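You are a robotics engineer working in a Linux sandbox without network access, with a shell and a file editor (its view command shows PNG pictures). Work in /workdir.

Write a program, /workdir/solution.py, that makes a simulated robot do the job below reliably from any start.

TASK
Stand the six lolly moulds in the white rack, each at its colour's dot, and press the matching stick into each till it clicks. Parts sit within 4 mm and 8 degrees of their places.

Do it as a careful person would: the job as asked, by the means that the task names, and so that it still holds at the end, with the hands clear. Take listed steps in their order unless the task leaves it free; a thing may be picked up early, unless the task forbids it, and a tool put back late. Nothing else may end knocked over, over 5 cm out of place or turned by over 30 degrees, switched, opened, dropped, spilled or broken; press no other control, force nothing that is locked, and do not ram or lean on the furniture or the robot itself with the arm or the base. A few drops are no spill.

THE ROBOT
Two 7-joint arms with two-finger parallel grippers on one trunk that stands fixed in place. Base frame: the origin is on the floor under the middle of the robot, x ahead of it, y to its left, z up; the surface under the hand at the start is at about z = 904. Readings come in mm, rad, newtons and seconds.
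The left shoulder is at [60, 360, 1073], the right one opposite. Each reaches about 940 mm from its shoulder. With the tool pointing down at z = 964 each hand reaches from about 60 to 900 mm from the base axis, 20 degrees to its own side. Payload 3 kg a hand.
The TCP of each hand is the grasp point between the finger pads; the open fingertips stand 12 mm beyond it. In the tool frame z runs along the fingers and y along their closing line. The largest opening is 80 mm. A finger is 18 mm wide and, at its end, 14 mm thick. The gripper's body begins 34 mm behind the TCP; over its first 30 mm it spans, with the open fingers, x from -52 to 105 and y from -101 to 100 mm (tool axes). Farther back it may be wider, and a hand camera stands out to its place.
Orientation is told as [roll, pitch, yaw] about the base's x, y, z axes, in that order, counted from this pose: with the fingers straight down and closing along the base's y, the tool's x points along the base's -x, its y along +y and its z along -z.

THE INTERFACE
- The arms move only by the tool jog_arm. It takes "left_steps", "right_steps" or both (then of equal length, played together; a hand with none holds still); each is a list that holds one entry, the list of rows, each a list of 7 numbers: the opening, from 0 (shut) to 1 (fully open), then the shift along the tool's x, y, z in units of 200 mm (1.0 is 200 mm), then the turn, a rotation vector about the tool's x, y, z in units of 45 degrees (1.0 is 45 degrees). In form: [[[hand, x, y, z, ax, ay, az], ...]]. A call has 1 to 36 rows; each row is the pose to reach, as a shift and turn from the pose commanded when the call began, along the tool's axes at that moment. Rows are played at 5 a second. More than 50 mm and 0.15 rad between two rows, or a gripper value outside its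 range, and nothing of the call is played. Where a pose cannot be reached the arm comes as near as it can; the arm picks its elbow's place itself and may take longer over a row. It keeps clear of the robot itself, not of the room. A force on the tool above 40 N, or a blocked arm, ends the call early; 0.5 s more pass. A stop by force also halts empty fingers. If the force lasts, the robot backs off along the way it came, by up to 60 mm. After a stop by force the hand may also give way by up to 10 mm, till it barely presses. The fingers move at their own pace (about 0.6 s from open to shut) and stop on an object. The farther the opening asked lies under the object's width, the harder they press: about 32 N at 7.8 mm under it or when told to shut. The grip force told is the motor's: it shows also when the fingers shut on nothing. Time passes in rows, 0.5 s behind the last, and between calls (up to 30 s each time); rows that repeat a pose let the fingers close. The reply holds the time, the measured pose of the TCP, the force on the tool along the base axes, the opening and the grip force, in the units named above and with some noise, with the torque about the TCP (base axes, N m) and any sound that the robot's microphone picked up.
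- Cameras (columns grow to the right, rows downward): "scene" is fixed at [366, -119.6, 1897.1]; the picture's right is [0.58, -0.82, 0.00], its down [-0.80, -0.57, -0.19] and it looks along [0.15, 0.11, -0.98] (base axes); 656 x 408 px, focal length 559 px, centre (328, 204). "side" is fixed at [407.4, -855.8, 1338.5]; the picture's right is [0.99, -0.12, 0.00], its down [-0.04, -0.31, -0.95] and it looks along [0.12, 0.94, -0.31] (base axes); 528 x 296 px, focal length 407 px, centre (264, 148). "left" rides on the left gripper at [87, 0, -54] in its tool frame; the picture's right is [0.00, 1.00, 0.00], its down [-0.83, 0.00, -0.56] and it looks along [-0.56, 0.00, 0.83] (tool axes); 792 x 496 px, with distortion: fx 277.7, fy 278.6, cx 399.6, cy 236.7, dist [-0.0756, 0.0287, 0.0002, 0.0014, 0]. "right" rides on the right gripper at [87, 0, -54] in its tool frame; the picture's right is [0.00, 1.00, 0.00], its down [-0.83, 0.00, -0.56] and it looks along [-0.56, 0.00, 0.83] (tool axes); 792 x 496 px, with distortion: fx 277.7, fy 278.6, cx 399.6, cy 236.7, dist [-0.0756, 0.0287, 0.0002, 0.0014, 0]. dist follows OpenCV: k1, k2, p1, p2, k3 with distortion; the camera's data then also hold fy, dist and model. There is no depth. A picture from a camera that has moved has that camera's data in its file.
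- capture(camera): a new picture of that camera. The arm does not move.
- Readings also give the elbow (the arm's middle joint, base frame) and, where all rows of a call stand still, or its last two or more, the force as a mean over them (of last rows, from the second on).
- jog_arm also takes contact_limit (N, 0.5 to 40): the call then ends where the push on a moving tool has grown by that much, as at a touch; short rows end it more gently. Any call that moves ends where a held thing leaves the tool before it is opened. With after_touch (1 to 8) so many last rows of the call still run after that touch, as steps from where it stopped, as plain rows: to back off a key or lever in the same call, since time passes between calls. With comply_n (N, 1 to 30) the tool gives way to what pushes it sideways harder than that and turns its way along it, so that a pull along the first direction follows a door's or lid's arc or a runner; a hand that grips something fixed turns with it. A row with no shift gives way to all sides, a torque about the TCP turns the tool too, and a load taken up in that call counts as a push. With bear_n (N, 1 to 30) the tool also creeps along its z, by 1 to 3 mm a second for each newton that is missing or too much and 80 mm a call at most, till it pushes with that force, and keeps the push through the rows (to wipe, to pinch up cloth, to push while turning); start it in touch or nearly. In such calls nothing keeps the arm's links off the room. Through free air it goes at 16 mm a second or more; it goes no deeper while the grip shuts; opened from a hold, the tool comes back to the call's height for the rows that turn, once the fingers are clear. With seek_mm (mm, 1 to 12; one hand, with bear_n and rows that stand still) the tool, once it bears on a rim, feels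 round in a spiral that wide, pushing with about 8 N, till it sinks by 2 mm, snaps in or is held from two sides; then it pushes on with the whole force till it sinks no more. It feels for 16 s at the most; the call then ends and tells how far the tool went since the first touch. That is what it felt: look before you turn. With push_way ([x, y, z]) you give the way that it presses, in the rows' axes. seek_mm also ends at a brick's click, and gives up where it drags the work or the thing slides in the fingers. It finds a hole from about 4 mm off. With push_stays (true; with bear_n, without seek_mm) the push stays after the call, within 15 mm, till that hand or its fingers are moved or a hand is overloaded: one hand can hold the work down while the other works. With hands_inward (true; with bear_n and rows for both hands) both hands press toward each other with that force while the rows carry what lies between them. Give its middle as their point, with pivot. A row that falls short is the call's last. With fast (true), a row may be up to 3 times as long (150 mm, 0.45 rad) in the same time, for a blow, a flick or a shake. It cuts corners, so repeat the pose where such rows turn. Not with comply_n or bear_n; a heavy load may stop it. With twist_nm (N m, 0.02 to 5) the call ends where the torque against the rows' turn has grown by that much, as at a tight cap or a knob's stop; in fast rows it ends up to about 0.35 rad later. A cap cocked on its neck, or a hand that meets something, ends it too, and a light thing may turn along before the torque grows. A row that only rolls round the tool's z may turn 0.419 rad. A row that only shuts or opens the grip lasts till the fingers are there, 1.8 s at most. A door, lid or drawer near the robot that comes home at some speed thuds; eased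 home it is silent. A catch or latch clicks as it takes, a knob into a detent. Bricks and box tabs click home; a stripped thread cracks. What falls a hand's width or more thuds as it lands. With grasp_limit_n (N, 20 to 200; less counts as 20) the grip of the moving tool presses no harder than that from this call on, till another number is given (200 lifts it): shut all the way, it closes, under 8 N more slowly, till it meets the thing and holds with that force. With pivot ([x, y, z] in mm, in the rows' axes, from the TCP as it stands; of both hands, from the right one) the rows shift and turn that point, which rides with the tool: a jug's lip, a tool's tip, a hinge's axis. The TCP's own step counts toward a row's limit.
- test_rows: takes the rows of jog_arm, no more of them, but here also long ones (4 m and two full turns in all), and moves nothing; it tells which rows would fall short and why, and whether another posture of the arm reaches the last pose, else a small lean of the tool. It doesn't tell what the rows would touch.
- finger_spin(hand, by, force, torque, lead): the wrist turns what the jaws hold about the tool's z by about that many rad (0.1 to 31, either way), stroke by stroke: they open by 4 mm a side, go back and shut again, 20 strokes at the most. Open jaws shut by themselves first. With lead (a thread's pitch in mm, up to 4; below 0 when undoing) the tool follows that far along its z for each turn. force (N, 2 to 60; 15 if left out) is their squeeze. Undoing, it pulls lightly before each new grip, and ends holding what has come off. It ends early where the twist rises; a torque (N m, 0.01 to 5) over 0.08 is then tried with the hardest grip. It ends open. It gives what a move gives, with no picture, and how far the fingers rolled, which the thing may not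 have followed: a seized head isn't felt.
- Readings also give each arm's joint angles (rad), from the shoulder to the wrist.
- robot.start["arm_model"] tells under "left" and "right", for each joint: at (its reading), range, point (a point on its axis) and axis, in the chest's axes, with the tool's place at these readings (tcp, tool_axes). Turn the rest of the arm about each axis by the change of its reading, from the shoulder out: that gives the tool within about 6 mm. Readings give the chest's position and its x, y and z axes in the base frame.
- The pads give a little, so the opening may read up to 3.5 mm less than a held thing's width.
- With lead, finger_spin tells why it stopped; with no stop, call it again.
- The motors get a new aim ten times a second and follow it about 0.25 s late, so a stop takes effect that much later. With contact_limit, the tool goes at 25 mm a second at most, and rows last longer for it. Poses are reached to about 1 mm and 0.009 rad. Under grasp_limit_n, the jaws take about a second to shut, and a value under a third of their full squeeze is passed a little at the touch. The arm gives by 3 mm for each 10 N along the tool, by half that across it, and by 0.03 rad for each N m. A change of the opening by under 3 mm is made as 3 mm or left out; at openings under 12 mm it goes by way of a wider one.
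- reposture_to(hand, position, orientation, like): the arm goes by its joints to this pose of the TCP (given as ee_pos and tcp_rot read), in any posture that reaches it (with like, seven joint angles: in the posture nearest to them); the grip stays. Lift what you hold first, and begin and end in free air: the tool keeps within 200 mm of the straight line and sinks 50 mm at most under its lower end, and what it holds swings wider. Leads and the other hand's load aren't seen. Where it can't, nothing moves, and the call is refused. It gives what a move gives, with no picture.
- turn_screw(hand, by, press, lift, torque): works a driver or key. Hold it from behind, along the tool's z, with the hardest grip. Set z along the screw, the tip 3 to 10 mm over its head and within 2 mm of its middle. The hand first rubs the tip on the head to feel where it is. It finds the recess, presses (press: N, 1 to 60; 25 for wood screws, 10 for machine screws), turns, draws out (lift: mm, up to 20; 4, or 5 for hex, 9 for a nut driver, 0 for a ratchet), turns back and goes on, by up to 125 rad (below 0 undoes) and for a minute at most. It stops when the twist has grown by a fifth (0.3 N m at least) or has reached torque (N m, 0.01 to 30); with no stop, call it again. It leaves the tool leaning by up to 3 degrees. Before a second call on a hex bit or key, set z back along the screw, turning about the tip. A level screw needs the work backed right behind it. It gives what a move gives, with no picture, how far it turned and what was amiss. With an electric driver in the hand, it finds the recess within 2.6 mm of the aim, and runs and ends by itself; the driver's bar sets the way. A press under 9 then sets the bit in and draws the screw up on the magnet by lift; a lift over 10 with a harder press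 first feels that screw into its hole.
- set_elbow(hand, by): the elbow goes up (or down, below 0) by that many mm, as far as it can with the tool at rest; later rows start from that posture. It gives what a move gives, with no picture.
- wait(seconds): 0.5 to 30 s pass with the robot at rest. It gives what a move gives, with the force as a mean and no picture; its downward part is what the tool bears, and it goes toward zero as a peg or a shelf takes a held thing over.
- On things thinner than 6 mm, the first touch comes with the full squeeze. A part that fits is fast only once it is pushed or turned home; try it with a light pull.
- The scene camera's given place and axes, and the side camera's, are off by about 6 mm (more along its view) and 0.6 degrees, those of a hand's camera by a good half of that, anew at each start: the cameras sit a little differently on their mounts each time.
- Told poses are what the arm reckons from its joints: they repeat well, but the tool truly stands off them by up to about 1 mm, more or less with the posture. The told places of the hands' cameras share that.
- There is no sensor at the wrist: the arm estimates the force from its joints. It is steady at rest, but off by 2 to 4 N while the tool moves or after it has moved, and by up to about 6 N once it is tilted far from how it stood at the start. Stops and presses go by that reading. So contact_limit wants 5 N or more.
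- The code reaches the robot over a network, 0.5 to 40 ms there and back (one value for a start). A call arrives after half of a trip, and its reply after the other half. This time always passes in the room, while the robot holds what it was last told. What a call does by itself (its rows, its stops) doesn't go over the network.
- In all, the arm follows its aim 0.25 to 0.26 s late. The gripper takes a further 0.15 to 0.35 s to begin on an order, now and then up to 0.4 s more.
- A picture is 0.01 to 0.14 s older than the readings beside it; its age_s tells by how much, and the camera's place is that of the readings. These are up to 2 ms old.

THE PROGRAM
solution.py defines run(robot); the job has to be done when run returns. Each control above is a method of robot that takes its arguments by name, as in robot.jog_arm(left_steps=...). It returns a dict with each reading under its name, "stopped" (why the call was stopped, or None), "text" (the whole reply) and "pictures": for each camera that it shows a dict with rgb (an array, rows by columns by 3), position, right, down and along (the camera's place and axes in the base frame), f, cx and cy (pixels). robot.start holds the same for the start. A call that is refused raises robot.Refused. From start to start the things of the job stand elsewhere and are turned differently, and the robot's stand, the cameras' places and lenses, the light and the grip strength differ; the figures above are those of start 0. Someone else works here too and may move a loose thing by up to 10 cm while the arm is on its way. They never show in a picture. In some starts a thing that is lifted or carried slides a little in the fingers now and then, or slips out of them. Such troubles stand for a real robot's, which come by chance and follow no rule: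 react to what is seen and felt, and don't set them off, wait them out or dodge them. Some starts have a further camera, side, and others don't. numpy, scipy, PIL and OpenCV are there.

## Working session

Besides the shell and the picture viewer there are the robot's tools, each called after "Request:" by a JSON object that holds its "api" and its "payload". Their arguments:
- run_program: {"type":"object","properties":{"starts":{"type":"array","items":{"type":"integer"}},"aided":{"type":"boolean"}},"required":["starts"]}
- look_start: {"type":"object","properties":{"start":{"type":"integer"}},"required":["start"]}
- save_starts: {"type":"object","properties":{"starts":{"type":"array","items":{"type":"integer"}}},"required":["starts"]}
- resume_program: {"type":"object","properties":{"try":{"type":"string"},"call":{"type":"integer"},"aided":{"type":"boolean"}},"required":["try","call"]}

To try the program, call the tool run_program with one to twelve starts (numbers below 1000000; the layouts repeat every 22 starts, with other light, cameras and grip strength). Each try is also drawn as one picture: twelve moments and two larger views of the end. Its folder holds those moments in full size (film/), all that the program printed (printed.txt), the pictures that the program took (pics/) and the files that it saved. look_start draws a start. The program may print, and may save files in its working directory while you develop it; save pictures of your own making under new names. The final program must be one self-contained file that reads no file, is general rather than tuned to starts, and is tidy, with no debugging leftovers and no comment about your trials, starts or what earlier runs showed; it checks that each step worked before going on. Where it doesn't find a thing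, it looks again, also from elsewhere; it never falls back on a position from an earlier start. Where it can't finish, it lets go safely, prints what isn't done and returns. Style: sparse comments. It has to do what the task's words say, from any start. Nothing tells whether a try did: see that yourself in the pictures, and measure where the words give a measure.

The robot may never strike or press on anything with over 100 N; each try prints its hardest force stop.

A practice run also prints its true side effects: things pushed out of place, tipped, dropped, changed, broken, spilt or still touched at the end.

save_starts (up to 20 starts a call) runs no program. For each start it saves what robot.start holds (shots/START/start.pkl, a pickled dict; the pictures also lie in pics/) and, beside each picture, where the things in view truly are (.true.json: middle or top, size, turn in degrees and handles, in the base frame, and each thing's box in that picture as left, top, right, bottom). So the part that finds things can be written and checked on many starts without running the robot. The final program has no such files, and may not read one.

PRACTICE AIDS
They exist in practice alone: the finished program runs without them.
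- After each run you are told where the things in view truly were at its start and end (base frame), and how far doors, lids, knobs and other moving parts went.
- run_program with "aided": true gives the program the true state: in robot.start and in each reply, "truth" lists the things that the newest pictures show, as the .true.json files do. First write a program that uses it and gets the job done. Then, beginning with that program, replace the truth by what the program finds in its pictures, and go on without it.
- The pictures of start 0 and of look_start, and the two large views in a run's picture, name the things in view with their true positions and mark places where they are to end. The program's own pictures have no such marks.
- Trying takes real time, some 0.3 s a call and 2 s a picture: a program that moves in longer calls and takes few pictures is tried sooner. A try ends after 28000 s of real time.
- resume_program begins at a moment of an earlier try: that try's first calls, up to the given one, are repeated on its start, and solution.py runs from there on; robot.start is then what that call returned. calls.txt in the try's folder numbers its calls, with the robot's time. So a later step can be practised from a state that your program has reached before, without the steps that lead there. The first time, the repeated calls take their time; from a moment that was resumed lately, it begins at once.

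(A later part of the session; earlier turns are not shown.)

```bash
cd /workdir; ls; ls src dev; wc -l src/*; cat dev/build.sh; cat src/a_core.py src/b_shapes.py
```

```text
dev
pics
runs
shots
solution.py
src
start0
v
dev:
base0.py
build.sh
cal0.py
crop.py
data.py
fake.py
geo.py
lib.py
mc.py
mont.py
t_arm.py
t_cal.py
t_dims.py
t_find.py
x_survey.py

src:
a_core.py
b_shapes.py
c_view.py
c_wparts.py
d_arm.py
e_motion.py
   83 src/a_core.py
  151 src/b_shapes.py
  244 src/c_view.py
  103 src/c_wparts.py
   99 src/d_arm.py
  118 src/e_motion.py
  798 total
#!/bin/bash
cd /workdir; cat src/[a-y]_*.py > dev/lib.py
"""Stand six lolly moulds in their rack and press the matching stick into each."""
import functools
import itertools

import cv2
import numpy as np
from scipy import ndimage
from scipy.optimize import linear_sum_assignment
from scipy.spatial.transform import Rotation

HANDS = ('left', 'right')
COLOURS = ('red', 'orange', 'yellow', 'green', 'blue', 'purple')
EX, EY, EZ = np.eye(3)
TOOL_DOWN = np.diag([-1.0, 1.0, -1.0])


# ---------------------------------------------------------------- poses (4 x 4, mm)

def norm(v):
    return np.linalg.norm(v, axis=-1)


def unit(v):
    v = np.asarray(v, float)
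    return v / np.maximum(norm(v), 1e-9)[..., None]


def turn(rotvec):
    rotvec = np.asarray(rotvec, float)
    return Rotation.from_rotvec(rotvec.reshape(-1, 3)).as_matrix().reshape(rotvec.shape[:-1] + (3, 3))


def rotvec(R):
    return Rotation.from_matrix(R.reshape(-1, 3, 3)).as_rotvec().reshape(R.shape[:-2] + (3,))


def pose(p=(0, 0, 0), R=np.eye(3)):
    p, R = np.asarray(p, float), np.asarray(R, float)
    T = np.zeros(np.broadcast_shapes(p.shape[:-1], R.shape[:-2]) + (4, 4))
    T[..., :3, :3], T[..., :3, 3], T[..., 3, 3] = R, p, 1
    return T


def inv(T):
    R = np.swapaxes(T[..., :3, :3], -1, -2)
    return pose(-(R @ T[..., :3, 3:])[..., 0], R)


def apply(T, points):
    return np.asarray(points, float) @ np.swapaxes(T[..., :3, :3], -1, -2) + (
        T[..., None, :3, 3] if np.ndim(points) > 1 else T[..., :3, 3])


def shifted(T, offset):
    return pose(T[..., :3, 3] + offset, T[..., :3, :3])


def small(x):
    return pose(x[..., :3], turn(x[..., 3:]))


def apart(A, B):
    """Distance (mm) and angle (rad) between poses."""
    D = inv(A) @ B
    return norm(D[..., :3, 3]), norm(rotvec(D[..., :3, :3]))


def blend(A, B, s):
    """Poses at the fractions s of the straight way from A to B."""
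    s = np.asarray(s, float)[..., None]
    w = rotvec(B[..., :3, :3] @ np.swapaxes(A[..., :3, :3], -1, -2))
    return pose(A[..., :3, 3] * (1 - s) + B[..., :3, 3] * s, turn(w * s) @ A[..., :3, :3])


def frame(z, x):
    """Axes with the given z and with x as near as possible to the given one."""
    z = unit(z)
    y = unit(np.cross(z, x))
    return np.stack([np.cross(y, z), y, np.broadcast_to(z, y.shape)], -1)


def about(axis, degrees):
    return turn(np.radians(degrees)[..., None] * np.asarray(axis, float))
# ---------------------------------------------------------------- shapes

class Solids:
    """Boxes with rounded edges; their poses may have leading axes for many cases at once."""

    def __init__(self, T, half, radius):
        self.T, self.half, self.radius = T, half, radius

    def __add__(self, other):
        cases = np.broadcast_shapes(self.T.shape[:-3], other.T.shape[:-3])
        return Solids(np.concatenate([np.broadcast_to(s.T, cases + s.T.shape[-3:]) for s in (self, other)], -3),
                      np.vstack([self.half, other.half]), np.r_[self.radius, other.radius])

    def at(self, T):
        return Solids(T[..., None, :, :] @ self.T, self.half, self.radius)

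    def grown(self, margin):
        return Solids(self.T, self.half, self.radius + margin)

    def bounds(self):
        reach = (np.abs(self.T[..., :3, :3]) * self.half[:, None]).sum(-1) + self.radius[:, None]
        return self.T[..., :3, 3] - reach, self.T[..., :3, 3] + reach

    def clearance(self, fixed, limit):
        """For each case a lower bound of the gap to the fixed solids, up to `limit`."""
        cases = self.T.shape[:-3]
        T = self.T.reshape((-1,) + self.T.shape[-3:])
        low, high = (b.reshape(len(T), -1, 3) for b in self.bounds())
        result = np.full(len(T), float(limit))
        for k, (start, end) in enumerate(zip(*fixed.bounds())):
            near = True
            for axis in (2, 0, 1):
                near = near & (low[..., axis] < end[axis] + limit) & (high[..., axis] > start[axis] - limit)
            case, box = np.nonzero(near)
            if len(case):
                gaps = box_gaps(inv(fixed.T[k]) @ T[case, box], fixed.half[k], self.half[box])
                np.minimum.at(result, case, gaps - fixed.radius[k] - self.radius[box])
        return result.reshape(cases)

    def hide(self, eye, points):
        """Which points lie behind one of the solids, seen from the eye."""
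        T, size = inv(self.T), self.half + 0.7 * self.radius[:, None]
        start, hidden = apply(T, eye).T, [np.zeros(0, bool)]
        for first in range(0, len(points), 1000):
            way = (points[first:first + 1000] - eye) @ T[:, :3, :3].transpose(1, 2, 0) + 1e-9
            middle, spread = -start[:, None] / way, size.T[:, None] / np.abs(way)
            enter, leave = (middle - spread).max(0), (middle + spread).min(0)
            hidden.append(((enter < leave) & (enter < 1) & (leave > 0)).any(1))
        return np.concatenate(hidden)

    def distance(self, points):
        out = np.abs(apply(inv(self.T), points)) - self.half[:, None]
        return (norm(np.maximum(out, 0)) + np.minimum(out.max(-1), 0) - self.radius[:, None]).min(0)


def boxes(*rows):
    """Solids from rows of x0, x1, y0, y1, z0, z1 and, if rounded, the radius."""
    rows = np.array([(*row, 0)[:7] for row in rows], float).reshape(-1, 7)
    low, high, radius = rows[:, 0:6:2], rows[:, 1:6:2], rows[:, 6]
    return Solids(pose((low + high) / 2), np.maximum((high - low) / 2 - radius[:, None], 0), radius)


def box_gaps(T, a, b):
    """Separation of boxes b, at the poses T, from the box a at the origin."""
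    R, t = T[:, :3, :3], T[:, :3, 3]
    A = np.abs(R)
    faces = np.stack([np.abs(t) - a - (A * b[:, None]).sum(2),
                      np.abs((t[:, :, None] * R).sum(1)) - b - a @ A])
    gap = np.where(faces.max(-1) > 0, norm(np.maximum(faces, 0)), faces.max(-1)).max(0)
    i, j = [1, 2, 0], [2, 0, 1]
    edges = (np.abs(t[:, j, None] * R[:, i] - t[:, i, None] * R[:, j])
             - a[i, None] * A[:, j] - a[j, None] * A[:, i]
             - b[:, None, i] * A[:, :, j] - b[:, None, j] * A[:, :, i])
    edges = np.where(A < 0.999, edges / np.sqrt(np.maximum(1 - A * A, 1e-6)), -np.inf)
    return np.maximum(gap, edges.max((1, 2)))


def prism(z0, z1, lower, upper, radius):
    """Corners of an upright piece whose ends are rounded rectangles of these sizes."""
    angles = np.radians(np.arange(4)[:, None] * 90 + np.linspace(0.01, 89.99, 4)).ravel()
    ring = np.c_[np.cos(angles), np.sin(angles)]
    return np.vstack([np.c_[np.sign(ring) * (np.array(size) / 2 - radius) + ring * radius, np.full(16, z)]
                      for z, size in ((z0, lower), (z1, upper))])


def yawed(x, y, degrees):
    return pose((x, y, 0), about(EZ, degrees))


# The rack's frame: origin under its middle, y along the row of slots, x away from the dots.
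PITCH, RACK_TOP, DOT_X, SEAT = 54.0, 52.0, -23.0, 7.0
SLOT_Y = (np.arange(6) - 2.5) * PITCH
RACK = boxes((-36, 36, -168, 168, 0, 12), (-34, 22, -168, 168, 0, RACK_TOP))
PLATE = [prism(RACK_TOP - 3, RACK_TOP, (56, 57), (56, 57), 0) + (-6, y, 0) for y in np.linspace(-139.5, 139.5, 6)]
DOTS = [prism(RACK_TOP, RACK_TOP + 0.1, (15, 15), (15, 15), 7.5) + (DOT_X, y, 0) for y in SLOT_Y]

# The kitchen's frame: origin on the counter under the middle of the board, axes as the rack's.
COUNTER_HEIGHT, BOARD_THICKNESS = 904.0, 10.0
RACK_ON_BOARD = pose((4, 0, BOARD_THICKNESS))
SURFACES = (boxes((-380, 400, -1200, 1200, -60, 0), (-140, 140, -185, 185, 0, BOARD_THICKNESS))
            + boxes((-110, 110, -85, 85, 0, 18)).at(yawed(-40, -335, -6)))
HOLDERS = boxes((-133, -99, -168, 168, 10, 64), (95, 131, -168, 168, 10, 30))
NEIGHBOURS = boxes(
    (-93, 177, 240, 410, -30, 190, 25), (-125, -90, 275, 370, 20, 175, 8),      # toaster
    (-75, 115, 460, 685, -40, 220, 40),                                         # kettle
    (85, 205, -460, -335, -50, 150, 45), (133, 157, -345, -288, 25, 135, 8),    # jug
    (-150, -40, -560, -450, -30, 100, 30),                                      # mug
    (231, 291, -27, 33, -30, 80, 22),                                           # timer
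    (181, 331, -239, -89, -15, 135, 62), (206, 246, -110, -32, 40, 146, 12),    # teapot
    (215, 330, -480, -250, 0, 220),                                             # packet
    (305, 400, -1200, 1200, 0, 900),                                            # wall
    (21, 400, -22, 1200, 522, 1200),                                            # cupboard
    (159, 400, -1200, -71, 500, 530), (235, 400, -400, -100, 330, 500))         # shelf

# In the tool's frame; a finger's y counts from its pad.
FINGER = boxes((-9, 9, 0, 15, -8, 12), (-10, 10, 0, 21, -19, -6), (-10.5, 10.5, 0, 27, -34, -17))
PAD = prism(-5.4, 8.6, (18, 8), (18, 8), 0) + (0.8, 4.8, 0)
HAND = boxes((-21, 21, -102, 102, -108, -33, 6))
PALM = HAND + boxes((-52, -20, -17, 17, -80, -43, 2), (72, 108, -14, 14, -81, -46, 3), (20, 86, -6, 6, -100, -66),
                    (-45, 45, -45, 45, -215, -105, 28), (-30, 30, -92, 92, -162, -113, 18),
                    (-12, 12, -108, 108, -132, -100, 10))


def fingers(gap):
    side = np.multiply.outer(np.asarray(gap, float) / 2, EY)
    return FINGER.at(pose(side)) + FINGER.at(pose(-side, about(EZ, 180)))


def gripper(gap):
    return fingers(gap) + PALM


class Shape:
    """A kind of part. Its z runs from the closed end or the blade to the mouth or the handle; x is the wide way."""

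    def __init__(self, name, pieces, solids):
        self.name, self.pieces, self.solids, self.corners = name, pieces, solids, np.vstack(pieces)
        points = np.random.default_rng(0).uniform((-34, -26, -58), (34, 26, 58), (6000, 3))
        distance = solids.distance(points)
        self.core, self.shell = points[distance < 0][:70], points[(distance > 5) & (distance < 10)][:90]


HANDLE_END = [(38 + 9 * np.sin(a), 18 * np.cos(a)) for a in np.radians([0, 25, 50, 72])]
MOULD = Shape('mould', [prism(-40, 40, (33.4, 17.4), (39, 23), 3)],
              boxes((-17.5, 17.5, -9.5, 9.5, -40, -13, 2), (-18.5, 18.5, -10.5, 10.5, -17, 17, 2),
                    (-19.5, 19.5, -11.5, 11.5, 13, 40, 2)))
STICK = Shape('stick', [prism(-47, -4, (10, 3), (10, 3), 1), prism(-5, 4, (31, 16), (31, 16), 2),
                        prism(3, 7, (44, 28), (44, 28), 5),
                        np.vstack([prism(6, z, (18, 12), (width, 12), 2.5) for z, width in HANDLE_END])],
              boxes((-5, 5, -1.5, 1.5, -47, -4), (-15.5, 15.5, -8, 8, -5, 4, 1), (-22, 22, -14, 14, 3, 7, 1),
                    (-9, 9, -6, 6, 4, 47, 3)))
```

```bash
cd /workdir; cat src/c_view.py src/c_wparts.py
```

```text
# ---------------------------------------------------------------- pictures

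CAMERA_MOUNT = pose((86.6, 0, -54.1), frame((-0.5615, 0, 0.8275), EY))
MOUNT_SPREAD = np.array([2.3, 2.3, 4, 0.004, 0.004, 0.004])
HUES = np.array([1, 26, 49, 117, 216, 269])
HUE_RANGE = np.array([(-12, 10), (-9, 6), (-7, 14), (-32, 28), (-20, 20), (-22, 40)])
LEAST_SATURATION = np.array([0.42, 0.68, 0.5, 0.36, 0.36, 0.28])


class Mount:
    """What has been measured of a camera: its offset from the told place, and its white."""

    def __init__(self):
        self.offset, self.white = np.eye(4), np.ones(3)


class View:
    """A picture with its camera, and the parts of the robot that may hide things in it."""

    def __init__(self, name, picture, mount, robot, gap=0.0):
        self.name, self.rgb, self.mount, self.gap = name, np.asarray(picture['rgb']), mount, gap
        self.told = pose(picture['position'], frame(picture['along'], picture['right']))
        self.focal = np.array([picture['f'], picture.get('fy', picture['f'])])
        self.centre = np.array([picture['cx'], picture['cy']])
        self.dist = np.asarray(picture.get('dist', np.zeros(5)), float)
        self.size = np.array(self.rgb.shape[1::-1])
        self.tool = self.told @ inv(CAMERA_MOUNT)
        self.robot = robot + (fingers(gap) + HAND).at(self.tool) if name in HANDS else robot

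    @property
    def pose(self):
        return self.told @ self.mount.offset

    def local(self, points):
        T = self.pose
        return (np.asarray(points, float) - T[:3, 3]) @ T[:3, :3]

    def project(self, points):
        local = self.local(points)
        depth = np.maximum(local[..., 2], 1e-3)
        x, y = local[..., 0] / depth, local[..., 1] / depth
        k1, k2, p1, p2, k3 = self.dist
        r = np.minimum(x * x + y * y, 5.0)
        g = 1 + r * (k1 + r * (k2 + r * k3))
        return np.stack([x * g + 2 * p1 * x * y + p2 * (r + 2 * x * x),
                         y * g + 2 * p2 * x * y + p1 * (r + 2 * y * y)], -1) * self.focal + self.centre

    def inside(self, pixels, border=0):
        return ((pixels >= border) & (pixels <= self.size - 1 - border)).all(-1)

    def shows(self, points, solids):
        return self.inside(self.project(points), 4) & ~(self.robot + solids).hide(self.pose[:3, 3], points)

    def hsv(self, rgb=None):
        rgb = cv2.GaussianBlur(self.rgb.astype(np.float32), (0, 0), 0.7) if rgb is None else rgb
        return np.moveaxis(cv2.cvtColor((rgb / self.mount.white).astype(np.float32), cv2.COLOR_RGB2HSV), -1, 0)

    def tints(self):
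        """For each of the six colours, how surely each pixel has it."""
        hue, saturation, value = self.hsv()
        maps = []
        for middle, (below, above), least in zip(HUES, HUE_RANGE, LEAST_SATURATION):
            off = (hue - middle + 180) % 360 - 180
            margin = np.minimum(np.minimum(off - below, above - off) / 6, (saturation - least) / 0.16)
            maps.append(np.clip(np.minimum(margin, (value - 14) / 16) + 0.5, 0, 1).astype(np.float32))
        return maps


def sample(image, pixels):
    flat = np.asarray(pixels, np.float32).reshape(-1, 2)
    padded = np.pad(flat, ((0, -len(flat) % 512), (0, 0))).reshape(-1, 512, 2)
    values = cv2.remap(image, padded, None, cv2.INTER_LINEAR)
    return values.reshape((-1,) + image.shape[2:])[:len(flat)].reshape(pixels.shape[:-1] + image.shape[2:])


def grid(*axes):
    return np.stack(np.meshgrid(*axes, indexing='ij'), -1)


def outline(view, pieces, T, spacing=5.0):
    """Points on the silhouette of a thing made of convex pieces, and its outward normals in the picture."""
    hulls = []
    for piece in pieces:
        corners = apply(T, piece)
        local = view.local(corners)
        if local[:, 2].min() > 15:
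            flat = (local[:, :2] / local[:, 2:] * view.focal).astype(np.float32)
            order = cv2.convexHull(flat, returnPoints=False)[:, 0]
            order = np.r_[order, order[0]]
            sides = np.diff(flat[order], axis=0)
            hulls.append((corners[order], flat[order], unit(sides[:, ::-1] * (1, -1)), norm(sides)))
    points, normals = [np.zeros((0, 3))], [np.zeros((0, 2))]
    for k, (corners, flat, outward, lengths) in enumerate(hulls):
        along = np.r_[0, np.cumsum(lengths)]
        marks = np.arange(spacing / 2, along[-1], max(spacing, along[-1] / 150))
        side = np.searchsorted(along, marks) - 1
        share = ((marks - along[side]) / lengths[side])[:, None]
        beside = flat[side] + share * (flat[side + 1] - flat[side]) + 2 * outward[side]
        free = np.ones(len(side), bool)
        for _, other, other_outward, _ in hulls[:k] + hulls[k + 1:]:
            free &= (beside @ other_outward.T > (other[:-1] * other_outward).sum(1)).any(1)
        points.append((corners[side] + share * (corners[side + 1] - corners[side]))[free])
        normals.append(outward[side][free])
    return np.vstack(points), np.vstack(normals)


def find_edges(view, pixels, normals, belongs, reach):
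    """How far out (px) along each normal the map `belongs` falls off, and how clearly."""
    def line(image, steps):
        return sample(image, pixels[:, None] + steps[..., None] * normals[:, None]).astype(np.float32)

    steps = np.arange(-np.ceil(reach) - 3, np.ceil(reach) + 4)
    fall = ndimage.correlate1d(line(belongs, steps), [0.2, 0.4, 0.4, 0, -0.4, -0.4, -0.2], axis=1)[:, 3:-3]
    best = (fall * (1 - 0.5 * np.abs(steps[3:-3]) / reach)).argmax(1)
    rough = steps[3:-3][best]
    colours = line(view.rgb, rough[:, None] + np.arange(-2.75, 3, 0.5))
    change = colours[:, :2].mean(1) - colours[:, -2:].mean(1)
    share = ((colours - colours[:, -2:].mean(1)[:, None]) @ change[..., None])[..., 0] / (norm(change) ** 2 + 1)[:, None]
    offsets = rough - 3 + np.clip((share - 0.15) / 0.7, 0, 1).sum(1) / 2
    clear = np.clip(fall[np.arange(len(best)), best] * 2.5 - 0.4, 0, 1)
    return offsets, clear * view.inside(pixels + offsets[:, None] * normals, 3)


class Edges:
    """The edges found in a picture near the expected outline of a thing."""

    def __init__(self, view, points, normals, belongs, reach):
        self.view, self.points = view, points
        pixels = view.project(points)
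        self.offsets, self.weights = find_edges(view, pixels, normals, belongs, reach)
        self.slopes = ((view.project(points[:, None] + 0.01 * np.eye(3)) - pixels[:, None]) * normals[:, None]).sum(-1) * 100

    def by_motion(self, T):
        """How the outline shifts when the thing makes a small motion with the frame T."""
        slopes = self.slopes @ T[:3, :3]
        return np.c_[slopes, np.cross(apply(inv(T), self.points), slopes)]


def robust_step(rows, offsets, weights, x, spread, scale):
    """The step that explains most offsets, for unknowns now at x and expected within `spread` of zero."""
    step = np.zeros(len(x))
    for width in (4, 2, 1, 1):
        w = weights / (1 + ((offsets - rows @ step) / (scale * width)) ** 2) ** 2 / (2 * scale) ** 2
        step = np.linalg.solve(rows.T @ (rows * w[:, None]) + np.diag(spread ** -2.0),
                               rows.T @ (w * offsets) - x / spread ** 2)
    return step


# ---------------------------------------------------------------- the rack

def rack_dots():
    return np.array([[DOT_X, y, RACK_TOP] for y in SLOT_Y])


def dot_candidates(view, height):
    """Round coloured spots on white in the plane at this height."""
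    step = 1.5
    points = grid(np.arange(250, 1000, step), np.arange(-600, 600, step), [height])[:, :, 0]
    flat = sample(view.rgb, view.project(points)).astype(np.float32)
    white = np.log(flat.min(-1) + 12)
    tint = np.log(flat.max(-1) + 12) - white
    radius = norm(grid(*[np.arange(-8, 9) * step] * 2))
    disc, ring = (radius < 5.5), (radius > 8.5) & (radius < 10.6)
    mean = lambda image, k: cv2.filter2D(image, -1, (k / k.sum()).astype(np.float32))
    spread = np.sqrt(np.maximum(mean(white ** 2, ring) - mean(white, ring) ** 2, 0))
    score = np.minimum(mean(tint, disc) - mean(tint, ring), mean(white, ring) - mean(white, disc)) - spread
    score[mean(tint, ring) > 0.55] = 0
    peaks = (score == ndimage.maximum_filter(score, 9)) & (score > 0.12)
    order = np.argsort(-score[peaks])[:40]
    return points[peaks][order]


def find_rack(views, counter):
    """Rough pose of the rack's foot, from the row of dots in any of the pictures."""
    best, best_score = None, 0
    for view in views:
        spots = dot_candidates(view, counter + BOARD_THICKNESS + RACK_TOP)
        for a, b in itertools.combinations(spots, 2):
            if abs(norm(b - a) - PITCH) > 5:
                continue
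            for first in range(5):
                row = a + np.outer(np.arange(6) - first, b - a)
                gaps = norm(row[:, None] - spots)
                seen = gaps.min(1) < 7
                score = seen.sum() - gaps.min(1)[seen].mean() / 10 + 0.5 * (view.name in HANDS)
                if seen.all() and score > best_score:
                    best, best_score = (view, spots[gaps.argmin(1)]), score
    if best is None:
        return None
    view, row = best
    across = unit(np.cross(row[-1] - row[0], EZ))
    bars = (row[1:] + row[:-1]) / 2
    sides = [sample(view.rgb, view.project(bars + s * 28 * across)).min(-1).mean() for s in (1, -1)]
    across *= 1 if sides[0] > sides[1] else -1
    return pose(row.mean(0) - DOT_X * across - RACK_TOP * EZ, frame(EZ, across))


def rack_edges(view, rack, solids, reach):
    _, saturation, value = view.hsv()
    found = []
    for pieces, belongs in ((DOTS, np.minimum(saturation * 2.5, 1)),
                            (PLATE, np.clip(1 - saturation * 3, 0, 1) * np.minimum(value / 110, 1))):
        points, normals = outline(view, pieces, rack, 3 if pieces is DOTS else 8)
        shown = view.shows(points, solids)
        if shown.any():
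            scale = view.focal[0] / np.median(norm(view.local(points[shown])))
            found.append(Edges(view, points[shown], normals[shown], belongs, max(3, reach * scale)))
    return found


def pad_edges(view, reach):
    pieces = [PAD * (1, side, 1) + side * view.gap / 2 * EY for side in (1, -1)]
    points, normals = outline(view, pieces, view.tool, 4)
    outer = np.abs(apply(inv(view.tool), points)[:, 1]) > view.gap / 2 + 4
    dark = -np.log(view.rgb.max(-1).astype(np.float32) + 10)
    return Edges(view, points[outer], normals[outer], dark, max(3, 2.7 * reach))


def calibrate(views, rack, solids):
    """Fit the rack's pose together with the cameras' offsets on their mounts."""
    mounts = list({view.name: view.mount for view in views}.items())
    spread = np.r_[30, 30, 1, 0.001, 0.001, 0.1,
                   np.concatenate([MOUNT_SPREAD * (1 if name in HANDS else 2) for name, _ in mounts])]
    x = np.zeros(len(spread))
    for reach in (12, 12, 8, 5, 3, 2, 1, 1):
        rows, found = [], []
        for view in views:
            column = 6 + 6 * [name for name, _ in mounts].index(view.name)
            on_rack = rack_edges(view, rack @ small(x[:6]), solids, reach)
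            for edges in on_rack + ([pad_edges(view, reach)] if view.name in HANDS else []):
                block = np.zeros((len(edges.points), len(x)))
                block[:, :6] = edges.by_motion(rack) * (edges in on_rack)
                block[:, column:column + 6] = -edges.by_motion(view.pose)
                rows.append(block)
                found.append(edges)
        x += robust_step(np.vstack(rows), np.concatenate([e.offsets for e in found]),
                         np.concatenate([e.weights for e in found]), x, spread, 0.4 + reach / 4)
        for (_, mount), offset in zip(mounts, x[6:].reshape(-1, 6)):
            mount.offset = small(offset)
    calibrate.found = found
    return rack @ small(x[:6])
# ---------------------------------------------------------------- finding the parts

FREE = np.array([30, 30, 30, 0.5, 0.5, 0.5])


def part_edges(view, shape, colour, T, solids, reach):
    points, normals = outline(view, shape.pieces, T, 4)
    shown = view.shows(points, solids)
    if shown.sum() < 6:
        return None
    scale = view.focal[0] / norm(view.local(T[:3, 3]))
    return Edges(view, points[shown], normals[shown], view.tints[colour], max(3, reach * scale))


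def fit(shape, colour, T, views, solids, spread=FREE, axes=None, reaches=(9, 6, 4, 2, 2)):
    """The pose near T that suits the pictures best, and the share of its outline that they confirm."""
    axes = pose(T[:3, 3]) if axes is None else axes
    x, now, agreement = np.zeros(6), T, 0.0
    for reach in reaches:
        found = [e for e in (part_edges(view, shape, colour, now, solids, reach) for view in views) if e]
        if not found:
            return T, 0.0
        rows = np.vstack([e.by_motion(axes @ pose(x[:3])) for e in found])
        offsets, weights = np.concatenate([e.offsets for e in found]), np.concatenate([e.weights for e in found])
        step = robust_step(rows, offsets, weights, x, spread, 0.6 + reach / 4)
        x += step
        now = axes @ small(x) @ inv(axes) @ T
        agreement = (weights * np.exp(-((offsets - rows @ step) / 1.6) ** 2)).sum() / (len(weights) + 8)
    fit.found = found
    return now, agreement


def colour_clouds(views, solids, points):
    """For each colour, the points that have it in nearly all pictures which show them."""
    labels = np.full((len(views), len(points)), -1, np.int8)
    for view, row in zip(views, labels):
        tints = np.stack([cv2.dilate(tint, np.ones((2, 2))) for tint in view.tints])
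        pixels = view.project(points)
        seen = view.inside(pixels)
        column, line = np.round(pixels[seen]).astype(int).T
        row[seen] = np.where(tints.max(0) > 0.5, tints.argmax(0), 6)[line, column]
    hits = np.stack([(labels == colour).sum(0) for colour in range(6)])
    some = np.flatnonzero(hits.max(0) >= 2)
    some = some[solids.distance(points[some]) > 1]
    labels, points = labels[:, some], points[some]
    for view, row in zip(views, labels):
        row[~view.shows(points, solids)] = -1
    clouds = []
    for colour in range(6):
        hit = (labels == colour).sum(0)
        miss = (labels == 6).sum(0) + 0.3 * ((labels >= 0) & (labels < 6) & (labels != colour)).sum(0)
        evidence = hit / (hit + 2 * miss + 0.7)
        clouds.append((points[(evidence > 0.5) & (hit >= 2)], evidence[(evidence > 0.5) & (hit >= 2)]))
    return clouds


def lumps(points, evidence, step):
    """The connected heaps among grid points, strongest first."""
    if not len(points):
        return []
    cells = np.round((points - points.min(0)) / step).astype(int)
    filled = np.zeros(cells.max(0) + 1, bool)
    filled[tuple(cells.T)] = True
    label = ndimage.label(filled, np.ones((3, 3, 3)))[0][tuple(cells.T)]
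    mass = np.bincount(label, evidence - 0.45)
    return [(points[label == k], evidence[label == k]) for k in np.argsort(-mass)[:5] if mass[k] > 6]


def guesses(shape, points, evidence, step, count):
    """Unlike poses in which the shape fills the heap and leaves little of it around."""
    weights = (evidence - 0.45) ** 2
    middle = np.average(points, 0, weights)
    long = np.linalg.eigh(np.cov(points.T, aweights=weights))[1][:, 2]
    ways = unit(np.random.default_rng(0).normal(size=(260, 3)))
    ways = np.vstack([ways[np.abs(ways @ long) > 0.8], long, -long, EZ])
    R = (frame(ways, (0.6, 0.8, 0.01))[:, None] @ about(EZ, np.arange(0, 180, 22.5))).reshape(-1, 3, 3)
    corner = np.round((middle - points[0]) / step) * step + points[0] - 30 * step
    cells = np.round((points - corner) / step).astype(int)
    within = ((cells >= 0) & (cells <= 60)).all(1)
    volume = np.zeros((61, 61, 61), np.float32)
    volume[tuple(cells[within].T)] = evidence[within] ** 2
    strides, shifts = np.array([61 * 61, 61, 1]), grid(*[np.arange(-3, 4)] * 3).reshape(-1, 3)
    shifts = shifts[norm(shifts) < 3.5]
    score = 0
    for probes, sign in ((shape.core, 1), (shape.shell, -1)):
        cells = np.round((probes - shape.core.mean(0)) @ R.transpose(0, 2, 1) / step).astype(int) + 30
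        score = score + sign * volume.ravel()[(cells @ strides)[..., None] + shifts @ strides].mean(1)
    poses = pose(corner + (30 + shifts[score.argmax(1)]) * step - R @ shape.core.mean(0), R)
    score, chosen = score.max(1), []
    for _ in range(count):
        chosen.append(poses[score.argmax()])
        best = chosen[-1][:3, :3]
        score[(R[:, :, 2] @ best[:, 2] > 0.85) & (np.abs(R[:, :, 0] @ best[:, 0]) > 0.8)] = -9
    return chosen


def search(shape, colour, heap, step, views, solids):
    tries = [fit(shape, colour, T, views, solids, reaches=(9, 7, 4, 2)) for T in guesses(shape, *heap, step, 4)]
    best = max(tries, key=lambda result: result[1])
    if best[1] < 0.25:
        return best
    others = [best[0] @ pose(R=R) for R in (np.eye(3), about(EX, 180), about(EZ, 90))]
    return max((fit(shape, colour, T, views, solids, reaches=(6, 4, 2, 2)) for T in others), key=lambda result: result[1])
```

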